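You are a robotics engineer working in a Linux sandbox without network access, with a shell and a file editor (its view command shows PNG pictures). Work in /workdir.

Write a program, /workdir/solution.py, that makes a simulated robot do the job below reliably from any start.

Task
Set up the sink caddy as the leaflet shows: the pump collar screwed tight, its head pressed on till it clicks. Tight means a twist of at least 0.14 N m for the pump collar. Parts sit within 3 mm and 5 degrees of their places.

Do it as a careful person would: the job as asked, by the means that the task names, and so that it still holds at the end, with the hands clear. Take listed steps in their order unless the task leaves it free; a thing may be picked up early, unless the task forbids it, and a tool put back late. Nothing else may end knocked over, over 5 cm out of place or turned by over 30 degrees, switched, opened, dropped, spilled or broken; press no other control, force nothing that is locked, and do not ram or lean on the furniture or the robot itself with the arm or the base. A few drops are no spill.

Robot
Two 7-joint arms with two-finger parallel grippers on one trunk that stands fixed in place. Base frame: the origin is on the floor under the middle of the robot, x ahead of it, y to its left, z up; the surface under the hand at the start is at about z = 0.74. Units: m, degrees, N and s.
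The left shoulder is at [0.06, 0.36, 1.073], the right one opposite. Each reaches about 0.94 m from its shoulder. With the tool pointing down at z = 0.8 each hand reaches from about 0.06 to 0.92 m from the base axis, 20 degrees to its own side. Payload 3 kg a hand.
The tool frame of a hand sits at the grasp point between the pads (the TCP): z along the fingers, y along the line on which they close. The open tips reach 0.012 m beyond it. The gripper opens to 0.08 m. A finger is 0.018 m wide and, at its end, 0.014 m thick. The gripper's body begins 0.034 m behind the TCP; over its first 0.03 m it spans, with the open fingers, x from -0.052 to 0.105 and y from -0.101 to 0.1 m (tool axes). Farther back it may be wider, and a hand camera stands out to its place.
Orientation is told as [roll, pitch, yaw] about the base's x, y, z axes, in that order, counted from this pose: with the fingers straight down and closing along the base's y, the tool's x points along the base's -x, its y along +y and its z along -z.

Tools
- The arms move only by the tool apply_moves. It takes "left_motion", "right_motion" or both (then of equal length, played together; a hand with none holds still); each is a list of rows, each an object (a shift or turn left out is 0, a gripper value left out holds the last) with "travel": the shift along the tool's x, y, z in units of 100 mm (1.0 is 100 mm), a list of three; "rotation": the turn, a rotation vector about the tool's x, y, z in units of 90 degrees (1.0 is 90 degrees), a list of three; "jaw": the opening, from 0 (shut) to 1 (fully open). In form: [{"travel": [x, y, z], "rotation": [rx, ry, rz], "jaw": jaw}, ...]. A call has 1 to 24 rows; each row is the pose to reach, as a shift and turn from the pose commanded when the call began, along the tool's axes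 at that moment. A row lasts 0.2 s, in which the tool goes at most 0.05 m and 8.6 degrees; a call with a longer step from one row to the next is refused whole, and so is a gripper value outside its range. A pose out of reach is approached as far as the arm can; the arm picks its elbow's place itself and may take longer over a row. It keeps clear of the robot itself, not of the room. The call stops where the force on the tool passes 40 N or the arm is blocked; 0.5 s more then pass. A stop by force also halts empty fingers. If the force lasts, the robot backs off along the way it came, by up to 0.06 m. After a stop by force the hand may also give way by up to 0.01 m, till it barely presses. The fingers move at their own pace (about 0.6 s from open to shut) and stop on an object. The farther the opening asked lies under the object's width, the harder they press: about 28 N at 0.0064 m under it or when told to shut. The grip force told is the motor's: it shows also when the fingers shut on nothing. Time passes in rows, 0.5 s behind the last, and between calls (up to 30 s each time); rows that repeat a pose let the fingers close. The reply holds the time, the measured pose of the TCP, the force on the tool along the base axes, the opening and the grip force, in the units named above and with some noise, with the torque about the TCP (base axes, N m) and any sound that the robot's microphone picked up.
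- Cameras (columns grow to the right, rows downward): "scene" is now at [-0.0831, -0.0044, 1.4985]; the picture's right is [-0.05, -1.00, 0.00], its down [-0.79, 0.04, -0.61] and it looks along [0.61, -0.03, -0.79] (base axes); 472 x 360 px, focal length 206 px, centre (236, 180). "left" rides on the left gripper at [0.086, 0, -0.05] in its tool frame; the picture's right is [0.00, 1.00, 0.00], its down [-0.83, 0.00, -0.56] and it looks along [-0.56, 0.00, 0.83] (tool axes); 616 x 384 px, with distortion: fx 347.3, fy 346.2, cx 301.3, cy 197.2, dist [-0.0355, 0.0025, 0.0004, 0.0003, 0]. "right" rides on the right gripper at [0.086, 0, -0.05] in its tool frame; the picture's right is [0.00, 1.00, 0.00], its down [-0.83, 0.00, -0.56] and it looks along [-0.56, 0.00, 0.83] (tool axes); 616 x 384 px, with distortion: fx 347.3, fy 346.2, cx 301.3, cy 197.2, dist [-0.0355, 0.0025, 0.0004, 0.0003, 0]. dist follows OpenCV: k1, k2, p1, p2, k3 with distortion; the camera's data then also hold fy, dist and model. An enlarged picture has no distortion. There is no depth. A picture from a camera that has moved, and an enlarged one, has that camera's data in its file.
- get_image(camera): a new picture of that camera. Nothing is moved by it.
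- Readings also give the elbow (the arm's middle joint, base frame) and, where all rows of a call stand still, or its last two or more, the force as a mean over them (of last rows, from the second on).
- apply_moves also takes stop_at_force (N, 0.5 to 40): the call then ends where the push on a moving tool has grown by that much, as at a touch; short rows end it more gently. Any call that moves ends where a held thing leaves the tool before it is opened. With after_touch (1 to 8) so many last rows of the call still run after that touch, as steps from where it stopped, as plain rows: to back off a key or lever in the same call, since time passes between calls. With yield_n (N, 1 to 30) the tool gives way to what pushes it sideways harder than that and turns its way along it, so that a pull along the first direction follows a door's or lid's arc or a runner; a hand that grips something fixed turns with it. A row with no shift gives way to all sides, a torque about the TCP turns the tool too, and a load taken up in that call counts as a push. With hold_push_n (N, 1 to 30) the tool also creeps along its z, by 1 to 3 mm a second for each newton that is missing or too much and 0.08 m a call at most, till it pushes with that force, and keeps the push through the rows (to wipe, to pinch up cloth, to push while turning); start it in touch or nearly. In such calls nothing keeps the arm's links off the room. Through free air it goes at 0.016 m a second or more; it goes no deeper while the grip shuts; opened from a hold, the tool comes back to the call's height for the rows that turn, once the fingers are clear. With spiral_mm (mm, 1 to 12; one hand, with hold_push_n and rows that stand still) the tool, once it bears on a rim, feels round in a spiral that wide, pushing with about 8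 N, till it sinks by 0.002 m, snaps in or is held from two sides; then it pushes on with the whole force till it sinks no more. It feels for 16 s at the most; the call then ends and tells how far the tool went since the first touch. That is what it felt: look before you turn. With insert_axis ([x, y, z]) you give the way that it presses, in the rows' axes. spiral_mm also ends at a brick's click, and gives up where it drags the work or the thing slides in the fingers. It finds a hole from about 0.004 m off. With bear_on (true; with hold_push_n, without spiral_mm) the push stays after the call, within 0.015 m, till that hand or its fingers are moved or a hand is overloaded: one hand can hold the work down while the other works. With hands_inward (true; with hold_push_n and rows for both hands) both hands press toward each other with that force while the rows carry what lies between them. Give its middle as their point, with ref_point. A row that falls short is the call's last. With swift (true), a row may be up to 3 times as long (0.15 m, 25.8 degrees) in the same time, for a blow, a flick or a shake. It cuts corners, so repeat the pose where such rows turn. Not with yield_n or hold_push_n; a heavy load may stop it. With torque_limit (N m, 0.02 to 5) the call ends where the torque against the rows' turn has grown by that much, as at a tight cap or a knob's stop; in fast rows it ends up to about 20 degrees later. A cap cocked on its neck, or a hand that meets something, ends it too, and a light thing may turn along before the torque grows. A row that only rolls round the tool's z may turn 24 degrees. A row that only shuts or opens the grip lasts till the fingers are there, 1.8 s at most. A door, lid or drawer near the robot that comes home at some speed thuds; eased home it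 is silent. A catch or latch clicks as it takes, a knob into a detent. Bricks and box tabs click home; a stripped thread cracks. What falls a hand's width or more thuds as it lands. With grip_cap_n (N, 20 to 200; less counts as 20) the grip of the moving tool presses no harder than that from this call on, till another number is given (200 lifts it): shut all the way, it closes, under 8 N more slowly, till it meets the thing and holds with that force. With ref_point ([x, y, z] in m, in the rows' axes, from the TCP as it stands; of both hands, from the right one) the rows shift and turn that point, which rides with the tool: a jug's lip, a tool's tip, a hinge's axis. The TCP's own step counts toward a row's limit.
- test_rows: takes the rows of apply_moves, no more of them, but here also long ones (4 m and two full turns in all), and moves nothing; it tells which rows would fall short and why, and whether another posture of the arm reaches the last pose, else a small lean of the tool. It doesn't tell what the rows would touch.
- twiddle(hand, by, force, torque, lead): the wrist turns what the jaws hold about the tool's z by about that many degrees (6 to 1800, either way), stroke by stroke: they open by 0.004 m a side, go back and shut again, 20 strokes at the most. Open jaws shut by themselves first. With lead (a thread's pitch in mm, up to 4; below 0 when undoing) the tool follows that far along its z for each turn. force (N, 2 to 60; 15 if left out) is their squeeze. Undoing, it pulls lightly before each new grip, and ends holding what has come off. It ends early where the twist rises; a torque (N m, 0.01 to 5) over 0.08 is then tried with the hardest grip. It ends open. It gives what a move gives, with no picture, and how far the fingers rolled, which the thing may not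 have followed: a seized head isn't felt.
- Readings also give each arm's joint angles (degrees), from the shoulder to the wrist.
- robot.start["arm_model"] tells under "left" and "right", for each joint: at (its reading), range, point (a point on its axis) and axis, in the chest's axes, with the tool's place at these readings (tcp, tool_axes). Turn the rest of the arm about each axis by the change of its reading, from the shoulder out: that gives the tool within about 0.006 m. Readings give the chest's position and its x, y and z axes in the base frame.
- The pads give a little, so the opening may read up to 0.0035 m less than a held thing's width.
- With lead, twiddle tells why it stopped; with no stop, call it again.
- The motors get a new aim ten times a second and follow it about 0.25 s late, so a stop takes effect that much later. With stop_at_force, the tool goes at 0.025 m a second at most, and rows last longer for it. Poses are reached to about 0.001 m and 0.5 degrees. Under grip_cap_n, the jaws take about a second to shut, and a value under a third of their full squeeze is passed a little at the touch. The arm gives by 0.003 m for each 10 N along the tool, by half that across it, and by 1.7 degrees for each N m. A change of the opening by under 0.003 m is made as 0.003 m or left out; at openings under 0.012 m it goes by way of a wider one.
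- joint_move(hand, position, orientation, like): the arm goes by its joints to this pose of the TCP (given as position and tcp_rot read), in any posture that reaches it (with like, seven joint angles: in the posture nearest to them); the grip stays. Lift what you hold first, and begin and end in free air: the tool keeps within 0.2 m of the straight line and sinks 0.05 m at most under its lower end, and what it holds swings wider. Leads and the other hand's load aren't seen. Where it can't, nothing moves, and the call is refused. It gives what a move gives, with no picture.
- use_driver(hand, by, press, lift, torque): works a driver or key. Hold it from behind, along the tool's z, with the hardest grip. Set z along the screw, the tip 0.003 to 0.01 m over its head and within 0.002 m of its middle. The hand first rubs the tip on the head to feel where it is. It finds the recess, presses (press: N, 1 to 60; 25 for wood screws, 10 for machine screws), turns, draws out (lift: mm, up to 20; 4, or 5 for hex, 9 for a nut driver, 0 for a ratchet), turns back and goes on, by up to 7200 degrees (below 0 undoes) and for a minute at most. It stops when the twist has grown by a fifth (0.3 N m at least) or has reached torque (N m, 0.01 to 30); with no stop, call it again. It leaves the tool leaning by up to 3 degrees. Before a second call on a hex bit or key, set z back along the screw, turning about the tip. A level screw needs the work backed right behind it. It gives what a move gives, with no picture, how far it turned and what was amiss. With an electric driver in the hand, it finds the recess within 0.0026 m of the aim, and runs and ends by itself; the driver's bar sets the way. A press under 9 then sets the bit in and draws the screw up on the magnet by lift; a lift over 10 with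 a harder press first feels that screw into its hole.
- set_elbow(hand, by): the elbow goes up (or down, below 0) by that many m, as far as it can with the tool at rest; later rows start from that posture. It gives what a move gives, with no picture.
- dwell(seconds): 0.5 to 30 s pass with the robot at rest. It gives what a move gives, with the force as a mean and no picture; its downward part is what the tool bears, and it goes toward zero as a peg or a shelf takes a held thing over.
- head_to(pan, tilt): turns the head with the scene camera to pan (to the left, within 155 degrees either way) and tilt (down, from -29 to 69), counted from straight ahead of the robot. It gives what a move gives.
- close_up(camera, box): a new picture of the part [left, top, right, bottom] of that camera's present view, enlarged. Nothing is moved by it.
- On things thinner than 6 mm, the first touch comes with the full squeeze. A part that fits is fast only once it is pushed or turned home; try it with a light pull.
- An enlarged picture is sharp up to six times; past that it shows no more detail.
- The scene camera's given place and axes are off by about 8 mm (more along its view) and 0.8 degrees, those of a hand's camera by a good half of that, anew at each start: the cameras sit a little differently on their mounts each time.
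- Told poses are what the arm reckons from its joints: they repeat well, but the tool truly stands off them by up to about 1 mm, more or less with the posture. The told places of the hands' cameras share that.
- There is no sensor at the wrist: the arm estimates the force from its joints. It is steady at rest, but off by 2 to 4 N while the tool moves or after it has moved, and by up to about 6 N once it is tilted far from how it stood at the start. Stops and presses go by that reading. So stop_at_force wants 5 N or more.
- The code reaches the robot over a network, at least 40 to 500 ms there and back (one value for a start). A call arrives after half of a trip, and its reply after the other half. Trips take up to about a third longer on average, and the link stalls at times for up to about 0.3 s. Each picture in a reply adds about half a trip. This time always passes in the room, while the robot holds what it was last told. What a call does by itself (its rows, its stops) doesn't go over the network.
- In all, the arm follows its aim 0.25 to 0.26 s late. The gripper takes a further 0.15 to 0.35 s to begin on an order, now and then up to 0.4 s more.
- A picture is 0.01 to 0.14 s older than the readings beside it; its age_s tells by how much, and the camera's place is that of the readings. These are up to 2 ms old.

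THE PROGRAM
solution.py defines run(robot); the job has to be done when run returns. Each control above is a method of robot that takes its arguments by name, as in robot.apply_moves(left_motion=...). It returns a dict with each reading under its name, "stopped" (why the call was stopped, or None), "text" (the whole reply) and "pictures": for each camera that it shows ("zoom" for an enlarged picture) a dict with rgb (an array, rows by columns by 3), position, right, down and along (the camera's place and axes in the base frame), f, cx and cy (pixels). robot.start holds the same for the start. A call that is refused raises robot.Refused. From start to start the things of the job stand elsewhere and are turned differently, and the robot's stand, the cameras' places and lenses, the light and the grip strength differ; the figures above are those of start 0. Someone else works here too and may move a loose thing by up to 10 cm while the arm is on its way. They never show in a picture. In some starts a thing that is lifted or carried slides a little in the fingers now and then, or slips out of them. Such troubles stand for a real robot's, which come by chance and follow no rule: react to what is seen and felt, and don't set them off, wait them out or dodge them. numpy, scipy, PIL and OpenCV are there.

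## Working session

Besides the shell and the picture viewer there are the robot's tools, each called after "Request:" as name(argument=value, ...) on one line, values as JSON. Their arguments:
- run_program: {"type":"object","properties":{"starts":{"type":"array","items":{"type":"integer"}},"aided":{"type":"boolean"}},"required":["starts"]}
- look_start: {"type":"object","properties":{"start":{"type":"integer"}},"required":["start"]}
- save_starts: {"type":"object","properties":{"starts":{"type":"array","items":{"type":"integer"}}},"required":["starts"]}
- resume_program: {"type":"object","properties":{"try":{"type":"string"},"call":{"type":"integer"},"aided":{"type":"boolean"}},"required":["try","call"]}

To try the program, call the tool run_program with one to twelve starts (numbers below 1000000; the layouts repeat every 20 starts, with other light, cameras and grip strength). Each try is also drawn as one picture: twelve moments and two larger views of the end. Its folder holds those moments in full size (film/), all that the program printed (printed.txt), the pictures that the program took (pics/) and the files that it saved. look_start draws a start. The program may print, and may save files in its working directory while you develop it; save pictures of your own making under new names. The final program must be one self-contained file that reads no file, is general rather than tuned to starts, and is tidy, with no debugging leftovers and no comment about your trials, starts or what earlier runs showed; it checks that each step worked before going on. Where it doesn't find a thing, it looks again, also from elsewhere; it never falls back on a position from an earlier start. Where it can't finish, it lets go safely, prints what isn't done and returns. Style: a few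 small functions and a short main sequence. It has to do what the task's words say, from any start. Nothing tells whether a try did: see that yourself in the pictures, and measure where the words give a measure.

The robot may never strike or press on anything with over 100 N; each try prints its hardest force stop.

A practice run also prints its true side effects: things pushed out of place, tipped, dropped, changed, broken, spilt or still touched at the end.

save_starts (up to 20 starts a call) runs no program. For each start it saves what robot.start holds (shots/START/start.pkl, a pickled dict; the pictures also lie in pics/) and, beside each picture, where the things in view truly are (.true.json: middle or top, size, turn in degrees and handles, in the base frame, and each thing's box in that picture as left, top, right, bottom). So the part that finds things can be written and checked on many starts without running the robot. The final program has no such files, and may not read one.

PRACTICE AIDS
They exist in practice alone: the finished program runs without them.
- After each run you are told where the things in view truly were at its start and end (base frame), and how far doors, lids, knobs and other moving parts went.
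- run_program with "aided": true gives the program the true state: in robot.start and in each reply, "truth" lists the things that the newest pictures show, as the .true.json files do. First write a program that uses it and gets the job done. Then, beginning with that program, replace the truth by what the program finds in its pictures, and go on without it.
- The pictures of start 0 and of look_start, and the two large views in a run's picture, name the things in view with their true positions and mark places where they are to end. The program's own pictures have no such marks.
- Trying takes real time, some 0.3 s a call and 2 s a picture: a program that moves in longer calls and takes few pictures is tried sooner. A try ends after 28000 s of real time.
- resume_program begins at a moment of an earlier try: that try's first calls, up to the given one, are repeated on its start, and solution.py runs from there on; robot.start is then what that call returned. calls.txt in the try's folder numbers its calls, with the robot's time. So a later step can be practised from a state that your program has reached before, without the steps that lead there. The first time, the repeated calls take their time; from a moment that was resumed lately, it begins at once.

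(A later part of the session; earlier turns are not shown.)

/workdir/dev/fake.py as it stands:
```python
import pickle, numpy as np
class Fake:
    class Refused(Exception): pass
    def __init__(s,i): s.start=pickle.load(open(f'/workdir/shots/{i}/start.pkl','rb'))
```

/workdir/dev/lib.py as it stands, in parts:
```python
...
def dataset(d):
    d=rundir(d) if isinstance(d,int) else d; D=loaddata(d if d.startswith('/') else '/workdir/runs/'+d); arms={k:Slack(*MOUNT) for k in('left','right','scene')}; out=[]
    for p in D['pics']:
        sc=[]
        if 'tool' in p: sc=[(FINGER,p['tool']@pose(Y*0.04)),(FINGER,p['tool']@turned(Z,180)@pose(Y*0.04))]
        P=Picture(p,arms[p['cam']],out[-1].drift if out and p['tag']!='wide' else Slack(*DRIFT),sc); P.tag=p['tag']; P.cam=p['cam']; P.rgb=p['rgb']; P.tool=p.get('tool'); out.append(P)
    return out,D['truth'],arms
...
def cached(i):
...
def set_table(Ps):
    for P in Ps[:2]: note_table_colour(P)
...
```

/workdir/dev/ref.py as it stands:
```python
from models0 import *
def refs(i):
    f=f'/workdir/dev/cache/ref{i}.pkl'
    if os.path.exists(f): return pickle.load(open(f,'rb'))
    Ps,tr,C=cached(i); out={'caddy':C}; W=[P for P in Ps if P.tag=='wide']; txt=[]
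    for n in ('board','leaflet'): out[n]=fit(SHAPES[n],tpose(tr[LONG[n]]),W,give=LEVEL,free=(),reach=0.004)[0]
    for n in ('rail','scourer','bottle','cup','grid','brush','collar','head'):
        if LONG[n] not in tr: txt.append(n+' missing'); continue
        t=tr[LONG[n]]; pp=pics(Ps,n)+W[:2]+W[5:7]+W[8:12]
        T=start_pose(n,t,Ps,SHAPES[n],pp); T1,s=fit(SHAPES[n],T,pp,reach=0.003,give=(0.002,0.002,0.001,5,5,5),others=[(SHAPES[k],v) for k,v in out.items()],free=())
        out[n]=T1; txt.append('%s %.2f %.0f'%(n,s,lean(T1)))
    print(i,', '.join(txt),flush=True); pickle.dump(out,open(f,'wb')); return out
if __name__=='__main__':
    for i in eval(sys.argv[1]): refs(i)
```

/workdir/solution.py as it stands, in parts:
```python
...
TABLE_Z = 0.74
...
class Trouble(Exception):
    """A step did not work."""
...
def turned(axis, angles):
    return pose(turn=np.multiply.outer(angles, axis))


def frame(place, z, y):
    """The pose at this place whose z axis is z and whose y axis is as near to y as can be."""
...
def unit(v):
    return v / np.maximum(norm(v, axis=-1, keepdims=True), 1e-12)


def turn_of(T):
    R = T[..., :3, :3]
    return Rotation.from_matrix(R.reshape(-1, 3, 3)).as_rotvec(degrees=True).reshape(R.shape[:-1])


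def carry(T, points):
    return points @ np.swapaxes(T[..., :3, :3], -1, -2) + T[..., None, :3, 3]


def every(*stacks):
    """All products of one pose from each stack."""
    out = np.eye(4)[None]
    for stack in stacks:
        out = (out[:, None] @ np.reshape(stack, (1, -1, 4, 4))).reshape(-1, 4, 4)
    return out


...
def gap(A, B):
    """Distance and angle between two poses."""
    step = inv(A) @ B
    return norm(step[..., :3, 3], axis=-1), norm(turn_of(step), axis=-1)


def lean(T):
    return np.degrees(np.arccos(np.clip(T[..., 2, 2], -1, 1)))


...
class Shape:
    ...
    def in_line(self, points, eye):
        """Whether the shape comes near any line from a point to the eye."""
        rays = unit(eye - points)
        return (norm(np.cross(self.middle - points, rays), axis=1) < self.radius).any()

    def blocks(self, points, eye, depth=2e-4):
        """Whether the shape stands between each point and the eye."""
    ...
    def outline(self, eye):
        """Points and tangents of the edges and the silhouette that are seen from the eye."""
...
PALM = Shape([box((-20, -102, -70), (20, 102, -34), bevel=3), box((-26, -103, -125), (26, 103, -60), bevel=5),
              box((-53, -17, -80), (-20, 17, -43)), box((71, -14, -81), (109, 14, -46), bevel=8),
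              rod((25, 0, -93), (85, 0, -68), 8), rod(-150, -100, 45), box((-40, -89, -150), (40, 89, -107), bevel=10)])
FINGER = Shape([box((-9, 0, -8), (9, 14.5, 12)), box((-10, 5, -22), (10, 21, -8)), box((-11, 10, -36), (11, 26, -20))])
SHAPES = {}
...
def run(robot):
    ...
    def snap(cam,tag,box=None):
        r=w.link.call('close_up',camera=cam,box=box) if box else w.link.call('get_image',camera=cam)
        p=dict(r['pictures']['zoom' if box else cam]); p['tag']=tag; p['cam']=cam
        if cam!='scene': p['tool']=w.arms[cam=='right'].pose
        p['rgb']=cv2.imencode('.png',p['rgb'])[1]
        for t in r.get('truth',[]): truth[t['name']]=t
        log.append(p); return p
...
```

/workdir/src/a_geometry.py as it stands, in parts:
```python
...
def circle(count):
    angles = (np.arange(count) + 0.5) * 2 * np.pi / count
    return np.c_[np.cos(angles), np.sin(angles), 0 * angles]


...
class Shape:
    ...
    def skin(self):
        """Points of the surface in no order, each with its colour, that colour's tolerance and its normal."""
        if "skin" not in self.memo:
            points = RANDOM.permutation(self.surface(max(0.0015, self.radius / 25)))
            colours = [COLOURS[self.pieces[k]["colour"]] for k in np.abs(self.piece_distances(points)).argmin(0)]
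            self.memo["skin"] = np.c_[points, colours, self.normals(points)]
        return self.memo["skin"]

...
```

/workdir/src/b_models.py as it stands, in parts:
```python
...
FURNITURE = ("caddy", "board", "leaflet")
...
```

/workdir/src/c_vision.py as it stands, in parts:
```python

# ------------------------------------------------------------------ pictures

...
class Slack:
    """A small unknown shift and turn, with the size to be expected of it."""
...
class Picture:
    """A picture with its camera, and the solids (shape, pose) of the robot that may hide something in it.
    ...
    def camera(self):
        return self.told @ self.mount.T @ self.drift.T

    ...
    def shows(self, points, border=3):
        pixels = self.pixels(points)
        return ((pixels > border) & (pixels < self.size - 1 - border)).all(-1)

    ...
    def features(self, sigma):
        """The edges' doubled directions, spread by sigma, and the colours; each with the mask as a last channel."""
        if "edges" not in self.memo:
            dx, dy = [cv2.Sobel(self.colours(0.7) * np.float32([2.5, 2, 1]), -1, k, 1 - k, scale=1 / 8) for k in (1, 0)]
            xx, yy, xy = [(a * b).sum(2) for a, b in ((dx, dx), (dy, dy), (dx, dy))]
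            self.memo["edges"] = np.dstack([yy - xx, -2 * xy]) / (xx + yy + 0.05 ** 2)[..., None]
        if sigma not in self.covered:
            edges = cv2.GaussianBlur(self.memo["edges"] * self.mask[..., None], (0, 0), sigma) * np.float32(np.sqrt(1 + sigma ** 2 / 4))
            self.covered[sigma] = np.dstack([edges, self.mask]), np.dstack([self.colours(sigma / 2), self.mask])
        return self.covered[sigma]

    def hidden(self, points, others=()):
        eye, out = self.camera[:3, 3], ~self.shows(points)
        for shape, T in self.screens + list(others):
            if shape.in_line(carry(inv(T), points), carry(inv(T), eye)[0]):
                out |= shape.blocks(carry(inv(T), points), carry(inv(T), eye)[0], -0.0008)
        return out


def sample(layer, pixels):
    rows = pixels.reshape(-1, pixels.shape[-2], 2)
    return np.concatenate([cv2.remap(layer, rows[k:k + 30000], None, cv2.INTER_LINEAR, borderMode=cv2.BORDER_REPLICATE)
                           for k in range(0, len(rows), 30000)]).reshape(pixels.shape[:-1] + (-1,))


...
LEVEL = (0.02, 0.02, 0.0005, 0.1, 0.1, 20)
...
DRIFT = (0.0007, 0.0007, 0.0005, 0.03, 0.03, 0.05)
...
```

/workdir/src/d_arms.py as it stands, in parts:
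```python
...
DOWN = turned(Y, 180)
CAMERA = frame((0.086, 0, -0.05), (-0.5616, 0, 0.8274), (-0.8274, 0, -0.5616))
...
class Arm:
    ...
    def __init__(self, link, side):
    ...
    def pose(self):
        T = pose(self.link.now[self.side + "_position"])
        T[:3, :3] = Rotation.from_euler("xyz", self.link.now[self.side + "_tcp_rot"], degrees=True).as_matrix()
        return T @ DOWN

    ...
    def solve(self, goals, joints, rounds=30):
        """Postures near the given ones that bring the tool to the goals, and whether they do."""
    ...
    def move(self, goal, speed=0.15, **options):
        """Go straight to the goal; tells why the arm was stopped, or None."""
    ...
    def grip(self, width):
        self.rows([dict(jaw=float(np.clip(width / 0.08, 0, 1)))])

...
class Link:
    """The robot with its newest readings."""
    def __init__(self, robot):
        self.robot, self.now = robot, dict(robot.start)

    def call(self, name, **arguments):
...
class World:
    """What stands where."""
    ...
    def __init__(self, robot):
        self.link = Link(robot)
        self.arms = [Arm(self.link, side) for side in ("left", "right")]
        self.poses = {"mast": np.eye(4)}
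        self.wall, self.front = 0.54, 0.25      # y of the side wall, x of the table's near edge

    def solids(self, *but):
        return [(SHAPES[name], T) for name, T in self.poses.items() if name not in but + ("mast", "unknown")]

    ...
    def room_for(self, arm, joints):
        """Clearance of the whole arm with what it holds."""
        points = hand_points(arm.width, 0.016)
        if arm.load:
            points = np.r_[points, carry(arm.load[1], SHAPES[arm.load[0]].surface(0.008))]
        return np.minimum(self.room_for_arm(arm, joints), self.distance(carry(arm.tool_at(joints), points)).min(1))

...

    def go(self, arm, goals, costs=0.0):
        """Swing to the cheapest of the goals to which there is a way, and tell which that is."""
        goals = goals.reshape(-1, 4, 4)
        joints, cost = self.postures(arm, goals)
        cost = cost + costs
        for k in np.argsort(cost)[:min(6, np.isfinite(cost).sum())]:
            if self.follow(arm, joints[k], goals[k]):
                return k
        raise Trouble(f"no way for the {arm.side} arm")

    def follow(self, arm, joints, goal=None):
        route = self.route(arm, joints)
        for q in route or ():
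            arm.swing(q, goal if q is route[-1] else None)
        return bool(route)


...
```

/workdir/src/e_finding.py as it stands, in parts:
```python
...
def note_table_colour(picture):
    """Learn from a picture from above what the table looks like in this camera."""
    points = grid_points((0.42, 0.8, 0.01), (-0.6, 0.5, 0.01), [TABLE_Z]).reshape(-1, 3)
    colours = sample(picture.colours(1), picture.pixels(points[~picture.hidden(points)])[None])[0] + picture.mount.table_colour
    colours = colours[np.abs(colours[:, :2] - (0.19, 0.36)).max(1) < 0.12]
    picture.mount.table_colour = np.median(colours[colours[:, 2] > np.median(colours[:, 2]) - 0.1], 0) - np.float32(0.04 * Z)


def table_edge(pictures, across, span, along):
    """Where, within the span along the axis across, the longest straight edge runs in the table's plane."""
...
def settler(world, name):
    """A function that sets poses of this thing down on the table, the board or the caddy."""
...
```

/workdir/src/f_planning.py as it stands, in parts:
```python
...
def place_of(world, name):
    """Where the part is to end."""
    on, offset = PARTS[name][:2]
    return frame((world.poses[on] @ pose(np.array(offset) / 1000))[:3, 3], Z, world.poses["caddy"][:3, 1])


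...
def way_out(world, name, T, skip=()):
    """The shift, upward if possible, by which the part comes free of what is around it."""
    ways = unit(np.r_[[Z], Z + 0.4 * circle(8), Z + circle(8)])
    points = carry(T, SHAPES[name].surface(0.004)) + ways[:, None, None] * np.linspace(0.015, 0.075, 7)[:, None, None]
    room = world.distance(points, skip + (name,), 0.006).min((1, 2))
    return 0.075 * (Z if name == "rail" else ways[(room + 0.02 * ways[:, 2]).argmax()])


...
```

```bash
cd /workdir && cat > src/g_looking.py <<'E'


# ------------------------------------------------------------------ looking

def hand_solids(arm):
    return [(PALM, arm.pose)] + [(FINGER, T) for T in every(arm.pose, OBLONG, pose(Y * arm.width / 2))]


def shoot(world, arm):
    data = world.link.call("get_image", camera=arm.side)["pictures"][arm.side]
    picture = Picture(data, arm.mount, Slack(*DRIFT), hand_solids(arm)[1:] + hand_solids(world.other(arm)))
    if not arm.mount.table_colour.any():
        note_table_colour(picture)
    return picture


def enlarge(world, arm, picture, name, T):
    """A close-up of the thing from where the picture was just taken, or that picture if there is nothing to gain."""
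    points = carry(T, SHAPES[name].skin()[:300, :3])
    pixels = picture.pixels(points[picture.shows(points)])
    if len(pixels) < 30:
        return picture
    half = max(np.ptp(pixels, axis=0) / picture.size * 0.6 + 0.03) * picture.size
    if half[0] > 0.4 * picture.size[0]:
        return picture
    middle = np.clip((pixels.min(0) + pixels.max(0)) / 2, half, picture.size - half)
    data = world.link.call("close_up", camera=arm.side, box=np.r_[middle - half, middle + half].round().astype(int).tolist())
    return Picture(data["pictures"]["zoom"], arm.mount, picture.drift, picture.screens)


def view(world, arm, eyes, point, costs=0.0, rolls=(0, 180)):
    """A picture of the point from the best of these places."""
    eyes = np.reshape(eyes, (-1, 3))
    down = np.where(np.abs(unit(point - eyes)[:, 2:]) > 0.9, -X, -Z)
    goals = every(frame(eyes, point - eyes, down), turned(Z, np.array(rolls)), inv(CAMERA))
    world.go(arm, goals, np.repeat(np.broadcast_to(costs, len(eyes)), len(rolls)))
    return shoot(world, arm)


def view_of(world, arm, name, T, earlier=(), slant=45):
    """A picture of the thing from where most of it is seen, at about this slant and across the earlier pictures."""
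    middle, points = carry(T, SHAPES[name].middle)[0], carry(T, SHAPES[name].skin()[:50, :3])
    ways = np.concatenate([np.cos(up) * circle(12) + np.sin(up) * Z for up in np.radians([25, 45, 70])])
    eyes, costs = middle + ways * (0.24 + SHAPES[name].radius / 2), np.abs(np.degrees(np.arcsin(ways[:, 2])) - slant) / 60
    for k, eye in enumerate(eyes):
        costs[k] += 4 * hidden(points, eye, world.solids(name) + hand_solids(world.other(arm))).mean()
    for picture in earlier:
        costs += 1.5 * (ways @ unit(picture.camera[:3, 3] - middle)) ** 4
    return view(world, arm, eyes, middle, costs)


def park(world, arm):
    world.go(arm, pose((0.3, 0.38, 1.18) if arm.side == "left" else (0.3, -0.5, 1.15)) @ DOWN, margin=0)


def refine(world, name, T, pictures, give=(0.004, 0.004, 0.002, 6, 6, 6)):
    """Fit a thing that is at rest; a part that nearly stands upright is tried as standing."""
    shape, others = SHAPES[name], world.solids(name)
    if name in FURNITURE:
        return fit(shape, T, pictures, others, 0.008, LEVEL, free=())
    T, score = fit(shape, T, pictures, others, 0.004, give)
    if lean(T) < 8:
        level = frame(carry(T, shape.middle)[0], Z, T[:3, 1]) @ pose(-shape.middle)
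        level = level if name == "rail" else settler(world, name)(level[None])[0]
        if gap(T, level)[0] < 0.005:
            level, level_score = fit(shape, level, pictures, others, 0.002, LEVEL)
            if level_score > score - 0.04:
                return level, level_score
    return T, score


def calibrate(world, overviews):
    """Find the caddy, and learn from views of it how the hands' cameras sit."""
    caddy, score = find(world, "caddy", overviews)
    if score < 0.25:
        raise Trouble("the caddy was not found")
    top, pictures = caddy[:3, 3] + 0.017 * Z, []
    for arm, side in zip(world.arms, (1, -1)):
        for offset, rolls in (((-0.15, 0.08 * side, 0.28), (180,)), ((0, 0.17 * side, 0.3), (-90 * side,)), ((0, 0, 0.36), (0, 30, -30))):
            pictures.append(view(world, arm, top + offset + np.outer((0, 0.04, 0.08), Z - X), top, (0, 1, 2), rolls))
        park(world, arm)
    free = [arm.mount for arm in world.arms] + [picture.drift for picture in pictures]
    world.poses["caddy"], score = fit(SHAPES["caddy"], caddy, pictures, (), 0.012, LEVEL, free=free)
    return pictures


def survey(world):
    """Find everything on the table."""
    left, right = world.arms
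    world.poses["unknown"] = np.eye(4)
    pictures = [view(world, arm, (0.55, y, 1.22), np.array((0.58, y, TABLE_Z)), rolls=(180,)) for arm, y in ((right, -0.22), (left, 0.25))]
    park(world, right)
    pictures += calibrate(world, pictures)
    for name in ("board", "leaflet"):
        world.poses[name] = refine(world, name, find(world, name, pictures)[0], pictures)[0]
    world.wall = table_edge(pictures, Y, (0.47, 0.8), (0.4, 0.9)).min() + 0.005
    world.front = table_edge(pictures, X, (0.15, 0.42), (-0.5, 0.5)).min() - 0.005
    board = world.poses["board"][:3, 3]
    for arm, offsets in ((right, ((0.07, -0.33), (-0.12, -0.3))), (left, ((0.07, 0.14), (-0.12, 0.12), (-0.12, -0.1), (0.07, -0.08)))):
        for x, y in offsets:
            pictures.append(view(world, arm, board + (x, y, 0.42) + np.outer((0, 0.05, 0.1), -X), board + y * Y, (0, 1, 2)))
        park(world, arm)
    del world.poses["unknown"]
    world.poses["rail"] = refine(world, "rail", world.poses["board"] @ pose((-0.08, 0.07, 0.012)), pictures)[0]
    for name in ("scourer", "bottle", "cup", "grid", "brush", "collar", "head"):
        T, score = find(world, name, pictures)
        world.poses[name] = refine(world, name, T, pictures)[0]
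    return pictures
E
cat > src/h_actions.py <<'E'


# ------------------------------------------------------------------ taking and putting

def go_above(world, arm, joints, tool):
    if not world.follow(arm, arm.solve(tool, joints)[0][0], tool):
        raise Trouble(f"no way for the {arm.side} arm")


def take(world, job):
    """Look at the part from close by, grip it and lift it."""
    arm, name, planned = job.arm, job.name, world.poses[job.name]
    arm.grip(job.width + SPARE)
    go_above(world, arm, job.take_joints, job.take @ pose(-HOVER * Z))
    picture = enlarge(world, arm, shoot(world, arm), name, planned)
    T, score = fit(SHAPES[name], planned, [picture], world.solids(name), 0.003, (0.003, 0.003, 0.0005, 2, 2, 4), free=())
    if score < 0.25:
        raise Trouble(f"the {name} is not where it was")
    world.poses[name], tool = T, T @ inv(planned) @ job.take
    shift = way_out(world, name, T)
    stopped = arm.move(tool @ pose(-0.025 * Z), 0.08) or arm.move(tool, stop_at_force=8)
    if stopped:
        arm.move(tool @ pose(-HOVER * Z))
        raise Trouble(f"the hand met something on its way to the {name}")
    arm.grip(0)
    arm.load = name, inv(arm.pose) @ world.poses.pop(name)
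    arm.move(pose(shift) @ arm.pose, 0.08)


def weigh_up(world, arm, second):
    """Measure where the caddy stands and how the part sits in the hand; the other arm lends a second view."""
    name, held = arm.load
    T, other = arm.pose @ held, world.other(arm)
    wide = [shoot(world, arm)]
    close = [enlarge(world, arm, wide[0], name, T)]
    if second:
        wide.append(shoot(world, other) if second == "stay" else view_of(world, other, name, T, wide, 25))
        close.append(enlarge(world, other, wide[1], name, T))
    others = world.solids("caddy") + [(SHAPES[name], T)]
    caddy, score = fit(SHAPES["caddy"], world.poses["caddy"], wide, others, 0.003, (0.001, 0.001, 0.0003, 0.05, 0.05, 0.5), free=[p.drift for p in wide[1:]])
    move_caddy(world, caddy)
    T, score = fit(SHAPES[name], T, close, world.solids(), 0.004, (0.004, 0.001, 0.004, 3, 8, 3), arm.pose, free=())
    arm.load = name, inv(arm.pose) @ T


def move_caddy(world, caddy):
    change = caddy @ inv(world.poses["caddy"])
    for name in ["caddy"] + world.done:
        world.poses[name] = change @ world.poses[name]


def tool_for(arm, goal):
    """The tool pose that brings what the hand holds to the goal with the least turning."""
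    name, held = arm.load
    if PARTS[name][3] is ROUND:
        return frame(goal[:3, 3], goal[:3, 2], (arm.pose @ held)[:3, 1]) @ inv(held)
    tools = every(goal, PARTS[name][3], inv(held))
    return tools[gap(arm.pose, tools)[1].argmin()]


def lower(arm, tool, force=6):
    """Go down to the tool pose and a little past it, till something bears; tells how far above it the hand stopped."""
    stopped = arm.pose[2, 3] - tool[2, 3] > 0.008 and arm.move(pose(0.006 * Z) @ tool, 0.02, stop_at_force=force)
    if not stopped:
        arm.move(pose(-0.004 * Z) @ tool, 0.008, stop_at_force=force)
    return arm.pose[2, 3] - tool[2, 3]


def let_go(world, arm, width):
    name, held = arm.load
    world.poses[name], arm.load = arm.pose @ held, None
    arm.grip(width + SPARE)
    arm.move(arm.pose @ pose(-HOVER * Z), 0.08)


def set_down(world, job):
    arm = job.arm
    go_above(world, arm, job.put_joints, pose(job.rise + 0.01 * Z) @ job.put)
    weigh_up(world, arm, None)
    goal = job.goal
    tool = tool_for(arm, goal)
    arm.move(pose(0.008 * Z) @ tool, 0.05)
    lower(arm, tool)
    let_go(world, arm, job.width)


def insert(world, job):
    arm, name = job.arm, job.name
    go_above(world, arm, job.put_joints, pose(job.rise + 0.01 * Z) @ job.put)
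    for second in ("go", "stay"):
        weigh_up(world, arm, second)
        tool = tool_for(arm, place_of(world, name))
        arm.move(pose(job.rise - 0.009 * Z) @ tool, 0.05)
    short = lower(arm, tool)
    note("short", name, short)
    if short > 0.006:
        arm.rows([{}] * 2, hold_push_n=10, spiral_mm=4, insert_axis=list(-arm.pose[2, :3]))
        note("short", name, lower(arm, tool))
    enlarge(world, world.other(arm), shoot(world, world.other(arm)), name, arm.pose @ arm.load[1])
    let_go(world, arm, job.width)
    check(world, arm, name)
    world.done.append(name)


def check(world, arm, name):
    pictures = [enlarge(world, a, shoot(world, a), name, world.poses[name]) for a in world.arms]
    world.poses[name], score = fit(SHAPES[name], world.poses[name], pictures, world.solids(name), 0.004, (0.003,) * 3 + (4,) * 3)
    note("rel", name, 1000 * (inv(world.poses["caddy"]) @ world.poses[name])[:3, 3], turn_of(inv(world.poses["caddy"]) @ world.poses[name]))
E
cat > src/z_main.py <<'E'


def run(robot):
    world = World(robot)
    survey(world)
    for name in PARTS:
        if name in ("collar", "head"):
            world.poses[name + " "] = world.poses[name]; SHAPES[name + " "] = SHAPES[name]
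            del world.poses[name]
            continue
        while name not in world.done:
            job = plan(world, name)
            take(world, job)
            (insert if job.final else set_down)(world, job)
            for arm in (job.arm, world.other(job.arm)):
                park(world, arm)
E
python3 - <<'E'
s=open('src/c_vision.py').read()
i=s.index('    def hidden(self'); j=s.index('def sample(')
s=s[:i]+'''    def hidden(self, points, others=()):
        return ~self.shows(points) | hidden(points, self.camera[:3, 3], self.screens + list(others))


def hidden(points, eye, solids):
    out = np.zeros(len(points), bool)
    for shape, T in solids:
        if shape.in_line(carry(inv(T), points), carry(inv(T), eye)[0]):
            out |= shape.blocks(carry(inv(T), points), carry(inv(T), eye)[0], -0.0008)
    return out


'''+s[j:]
open('src/c_vision.py','w').write(s)
s=open('src/d_arms.py').read()
s=s.replace('''    def go(self, arm, goals, costs=0.0):''','''    def go(self, arm, goals, costs=0.0, margin=0.03):''')
s=s.replace('''        cost = cost + costs
''','''        cost = np.where(self.room_for(arm, joints) > margin, cost + costs, np.inf)
''')
s=s.replace('''        route = self.route(arm, joints)
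''','''        if goal is not None and np.abs(joints - arm.joints).max() < 15 and sum(gap(arm.pose, goal) / np.array((0.003, 1))) < 1:
            return True
        route = self.route(arm, joints)
''')
s=s.replace('''        self.poses = {"mast": np.eye(4)}
''','''        self.poses, self.done = {"mast": np.eye(4)}, []
''')
open('src/d_arms.py','w').write(s)
E
cat > dev/hooks.py <<'E'


# ---- dev hooks
import pickle as _pk, time as _tm, traceback as _tb, os as _os
_log = open("log.txt", "w"); _W = [None]; _n = [0]; _pics = []; _calls = [0]
def note(*a):
    t = _W[0].link.now.get("t", 0) if _W[0] else 0
    print("%6.1f #%d" % (t, _calls[0]), *[np.round(x, 4).tolist() if isinstance(x, (np.ndarray, float, np.floating)) else x for x in a], file=_log, flush=True)
_World_init = World.__init__
def _wi(self, robot):
    _World_init(self, robot); _W[0] = self
World.__init__ = _wi
_call = Link.call
def _c(self, name, **a):
    _calls[0] += 1
    try: r = _call(self, name, **a)
    except Trouble as e: note("REFUSED", e); raise
    if name not in ("get_image", "close_up"):
        side = a.get("hand") or ("left" if "left_motion" in a else "right")
        opts = {k: v for k, v in a.items() if k not in ("left_motion", "right_motion", "position", "orientation", "like", "hand", "insert_axis")}
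        extra = {k: v for k, v in r.items() if not k.startswith(("left_", "right_", "chest", "head")) and k not in ("text", "pictures", "t", "truth", "stopped")}
        rows = a.get(side + "_motion", [])
        note("   ", name[:5], side[0], len(rows), "jaw" if rows and "jaw" in rows[-1] else "", opts or "", "p", np.array(r[side + "_position"]), "F", np.round(r[side + "_force"], 1), "w", r[side + "_gripper_width"], r[side + "_finger_force"], r["stopped"] or "", extra or "")
    return r
Link.call = _c
_Pinit = Picture.__init__
def _pi(self, data, *a):
    _Pinit(self, data, *a); self.rgb = data["rgb"]; self.no = len(_pics)
    w = _W[0]
    _pics.append(dict({k: v for k, v in data.items() if k != "rgb"}, rgb=cv2.imencode(".jpg", data["rgb"], [1, 95])[1], cam=[x.side for x in w.arms if x.mount is a[0]][0], call=_calls[0],
                      tools=[(x.pose, x.width, x.load) for x in w.arms], poses=dict(w.poses), done=list(w.done), drift=id(a[1])))
Picture.__init__ = _pi
_fit = fit
def fit(shape, T, pictures, others=(), *a, **k):
    T1, s = _fit(shape, T, pictures, others, *a, **k)
    name = [n for n in SHAPES if SHAPES[n] is shape][0]; m = pose(shape.middle)
    note("  fit", name, [p.no for p in pictures] if len(pictures) < 5 else len(pictures), "%.2f" % s, "d", np.round(1000 * ((T1 @ m)[:3, 3] - (T @ m)[:3, 3]), 1), np.round(turn_of(T1 @ inv(T)), 1), "at", (T1 @ m)[:3, 3], "lean %.1f" % lean(T1))
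    if len(pictures) < 5:
        for P in pictures:
            im = P.rgb[:, :, ::-1].copy(); pts = carry(T1, shape.outline(carry(inv(T1), P.camera[:3, 3])[0])[0])
            pts = pts[~P.hidden(pts, others)] if len(pts) else pts
            for u in P.pixels(pts): cv2.circle(im, tuple(int(round(x * 8)) for x in u), 6, (0, 255, 0), -1, cv2.LINE_AA, 3)
            cv2.putText(im, "%d %s %.2f" % (P.no, name, s), (4, 16), 0, 0.55, (0, 255, 255), 1)
            cv2.imwrite("o%03d_%s.jpg" % (P.no, name), im)
    return T1, s
_find = find
def find(world, name, *a, **k):
    T, s = _find(world, name, *a, **k); note("  find", name, "%.2f" % s, carry(T, SHAPES[name].middle)[0], "lean %.0f" % lean(T)); return T, s
_plan = plan
def plan(world, name, *a, **k):
    t = _tm.process_time(); p = _plan(world, name, *a, **k)
    note("PLAN", p.name, p.arm.side, "cost %.1f w %.0f tilt %.0f/%.0f" % (p.cost, p.width * 1000, 180 - lean(p.take), 180 - lean(p.put)), "final" if p.final else p.goal[:2, 3], "%.0fs" % (_tm.process_time() - t)); return p
_Tinit = Trouble.__init__
def _ti(self, *a): Exception.__init__(self, *a); note("TROUBLE", *a)
Trouble.__init__ = _ti
_run = run
def run(robot):
    try: _run(robot)
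    except Exception: _log.write(_tb.format_exc()); print(_tb.format_exc()[-400:])
    w = _W[0]; note("END", w.done, "cpu %.0f" % _tm.process_time())
    _pk.dump(dict(pics=_pics, mounts={a.side: (a.mount.offset, a.mount.table_colour) for a in w.arms}, poses=w.poses, wall=w.wall, front=w.front, done=w.done), open("data.pkl", "wb"))
E
cat > build.sh <<'E'
#!/bin/sh
cd /workdir
if [ "$1" = final ]; then cat src/[a-z]_*.py > solution.py; else cat src/[a-y]_*.py ${1:-src/z_main.py} dev/hooks.py > solution.py; fi
python3 -m py_compile solution.py
E
chmod +x build.sh; ./build.sh; cd dev; cat > t15.py <<'E'
from ref import *
from fake import Fake
for i in eval(sys.argv[1]):
    Ps,tr,arms=dataset(i); R=refs(i); set_table(Ps); W=[P for P in Ps if P.tag=='wide']
    w=World(Fake(i)); w.poses['unknown']=np.eye(4); txt=[]; t=time.time()
    T,s=find(w,'caddy',W[:2]); txt.append('caddy %.2f %.0f,%.0f'%(s,*err('caddy',T,R['caddy']))); w.poses['caddy']=R['caddy']
    Ps,tr,C=cached(i); set_table(Ps); W=[P for P in Ps if P.tag=='wide']; W=W[:5]+W[12:]
    for n in ('board','leaflet'):
        T,s=find(w,n,W); T2,s2=refine(w,n,T,W); w.poses[n]=T2; txt.append('%s %.2f %.0f,%.0f > %.2f %.0f,%.1f'%(n,s,*err(n,T,R[n]),s2,*err(n,T2,R[n])))
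    print(i,'|'.join(txt),'%.0fs'%(time.time()-t),flush=True)
E
export OPENBLAS_NUM_THREADS=1; timeout 570 python3 t15.py "range(0,20,4)" & timeout 570 python3 t15.py "range(1,20,4)"; wait
```

```text
0 caddy 0.70 5,0|board 1.86 972,6 > 0.00 972,5.6|leaflet 0.47 27,170 > 0.00 27,169.9 7s
1 caddy 0.66 3,0|board 0.85 878,7 > 0.23 878,8.7|leaflet 1.62 37,175 > 0.00 37,175.0 8s
4 caddy 0.65 4,1|board 0.32 942,178 > 0.00 942,178.1|leaflet 2.04 30,179 > 0.00 30,179.2 6s
5 caddy 0.60 9,1|board 1.19 529,83 > 0.40 540,87.8|leaflet 2.46 689,5 > 0.00 689,5.0 6s
8 caddy 0.70 5,0|board 0.27 1072,27 > 0.44 1073,27.6|leaflet 0.29 249,174 > 0.00 249,174.5 6s
9 caddy 0.74 1,0|board 0.57 1013,121 > 0.00 1013,120.8|leaflet 2.72 130,164 > 0.00 130,164.2 6s
12 caddy 0.54 3,0|board 0.83 854,2 > 0.21 850,0.2|leaflet 1.95 96,175 > 0.00 96,174.7 7s
13 caddy 0.70 1,0|board 0.56 364,3 > 0.34 366,4.0|leaflet 1.73 67,156 > 0.00 67,156.5 7s
16 caddy 0.59 7,3|board 0.30 795,179 > 0.17 799,178.5|leaflet 0.75 330,165 > 0.00 330,165.1 8s
17 caddy 0.74 2,0|board 0.64 884,1 > 0.18 885,1.6|leaflet 2.73 37,180 > 0.00 37,180.0 7s
```

```bash
cd /workdir && ls src dev | tr '\n' ' ' && python3 - <<'E'
s=open('src/c_vision.py').read()
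old=s[s.index("            edges = cv2.GaussianBlur(self.memo[\"edges\"]"):s.index("            self.covered[sigma] =")]
s=s.replace(old,'''            mask = self.mask[..., None]
            edges = cv2.GaussianBlur(self.memo["edges"] * mask, (0, 0), sigma) * mask * np.float32(min(np.hypot(1, sigma / 2), 2.3))
''')
open('src/c_vision.py','w').write(s)
E
cd dev; export OPENBLAS_NUM_THREADS=1; timeout 570 python3 t15.py "range(0,20,4)" & timeout 570 python3 t15.py "range(1,20,4)"; wait
```

```text
dev: all_scene.png basic.py cache collect1.py collect2.py fake.py hooks.py kin.py leaf.png lib.py m.png m2.png m_board.png m_bottle.png m_collar.png m_cup.png m_grid.png m_head.png m_rail.png m_scourer.png models0.py mont.py o1.txt o2.txt parts.png ref.py t1.py t10.py t11.py t12.py t13.py t14.py t15.py t2.py t3.py t4.py t5.py t6.py t7.py t8.py t9.py tune.py util.py  src: a_geometry.py b_models.py c_vision.py d_arms.py e_finding.py f_planning.py g_looking.py h_actions.py z_main.py 1 caddy 0.65 3,1|board 0.86 1,0 > 0.50 0,0.1|leaflet 0.61 23,1 > 0.39 22,0.0 9s
0 caddy 0.68 5,0|board 0.79 1,1 > 0.49 0,0.1|leaflet 0.80 10,2 > 0.38 10,0.4 10s
5 caddy 0.56 8,0|board 0.86 2,1 > 0.46 0,0.1|leaflet 0.75 115,0 > 0.46 117,0.2 7s
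4 caddy 0.63 4,1|board 0.89 1,0 > 0.63 1,0.1|leaflet 0.56 13,1 > 0.45 11,0.1 6s
9 caddy 0.73 2,0|board 0.78 2,0 > 0.57 0,0.1|leaflet 0.52 173,1 > 0.36 173,0.1 6s
8 caddy 0.67 5,0|board 0.76 2,0 > 0.62 0,0.1|leaflet 0.77 11,0 > 0.47 12,0.2 7s
13 caddy 0.66 1,0|board 0.90 3,0 > 0.61 0,0.0|leaflet 0.76 10,2 > 0.30 10,2.3 5s
12 caddy 0.53 4,1|board 0.86 1,0 > 0.45 0,0.0|leaflet 0.62 116,1 > 0.34 116,0.1 6s
17 caddy 0.70 2,0|board 0.70 3,0 > 0.39 2,0.6|leaflet 0.67 107,1 > 0.42 112,0.1 7s
16 caddy 0.59 9,1|board 0.78 2,1 > 0.44 1,0.0|leaflet 0.73 10,0 > 0.44 11,0.0 7s
```

```bash
cd /workdir && ls && cat build.sh && wc -l src/* dev/* && cat src/a_geometry.py src/b_models.py
```

```text
__pycache__
build.sh
dev
pics
runs
shots
solution.py
src
start0
#!/bin/sh
cd /workdir
if [ "$1" = final ]; then cat src/[a-z]_*.py > solution.py; else cat src/[a-y]_*.py ${1:-src/z_main.py} dev/hooks.py > solution.py; fi
python3 -m py_compile solution.py
     246 src/a_geometry.py
      43 src/b_models.py
     224 src/c_vision.py
     239 src/d_arms.py
      85 src/e_finding.py
     141 src/f_planning.py
     108 src/g_looking.py
     108 src/h_actions.py
      16 src/z_main.py
   12229 dev/all_scene.png
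      30 dev/basic.py
       0 dev/cache
      41 dev/collect1.py
      40 dev/collect2.py
       4 dev/fake.py
      61 dev/hooks.py
      38 dev/kin.py
   17221 dev/leaf.png
      76 dev/lib.py
    2541 dev/m.png
   12922 dev/m2.png
    3540 dev/m_board.png
    4004 dev/m_bottle.png
    3524 dev/m_collar.png
    4026 dev/m_cup.png
    3698 dev/m_grid.png
    4196 dev/m_head.png
    3774 dev/m_rail.png
    3783 dev/m_scourer.png
      47 dev/models0.py
      15 dev/mont.py
      16 dev/o1.txt
      16 dev/o2.txt
   10388 dev/parts.png
      14 dev/ref.py
      11 dev/t1.py
      11 dev/t10.py
      16 dev/t11.py
       3 dev/t12.py
      15 dev/t13.py
      11 dev/t14.py
      10 dev/t15.py
      17 dev/t2.py
      29 dev/t3.py
      10 dev/t4.py
       6 dev/t5.py
      12 dev/t6.py
      15 dev/t7.py
      15 dev/t8.py
      29 dev/t9.py
      24 dev/tune.py
      25 dev/util.py
   87713 totalwc: dev/cache: Is a directory
```

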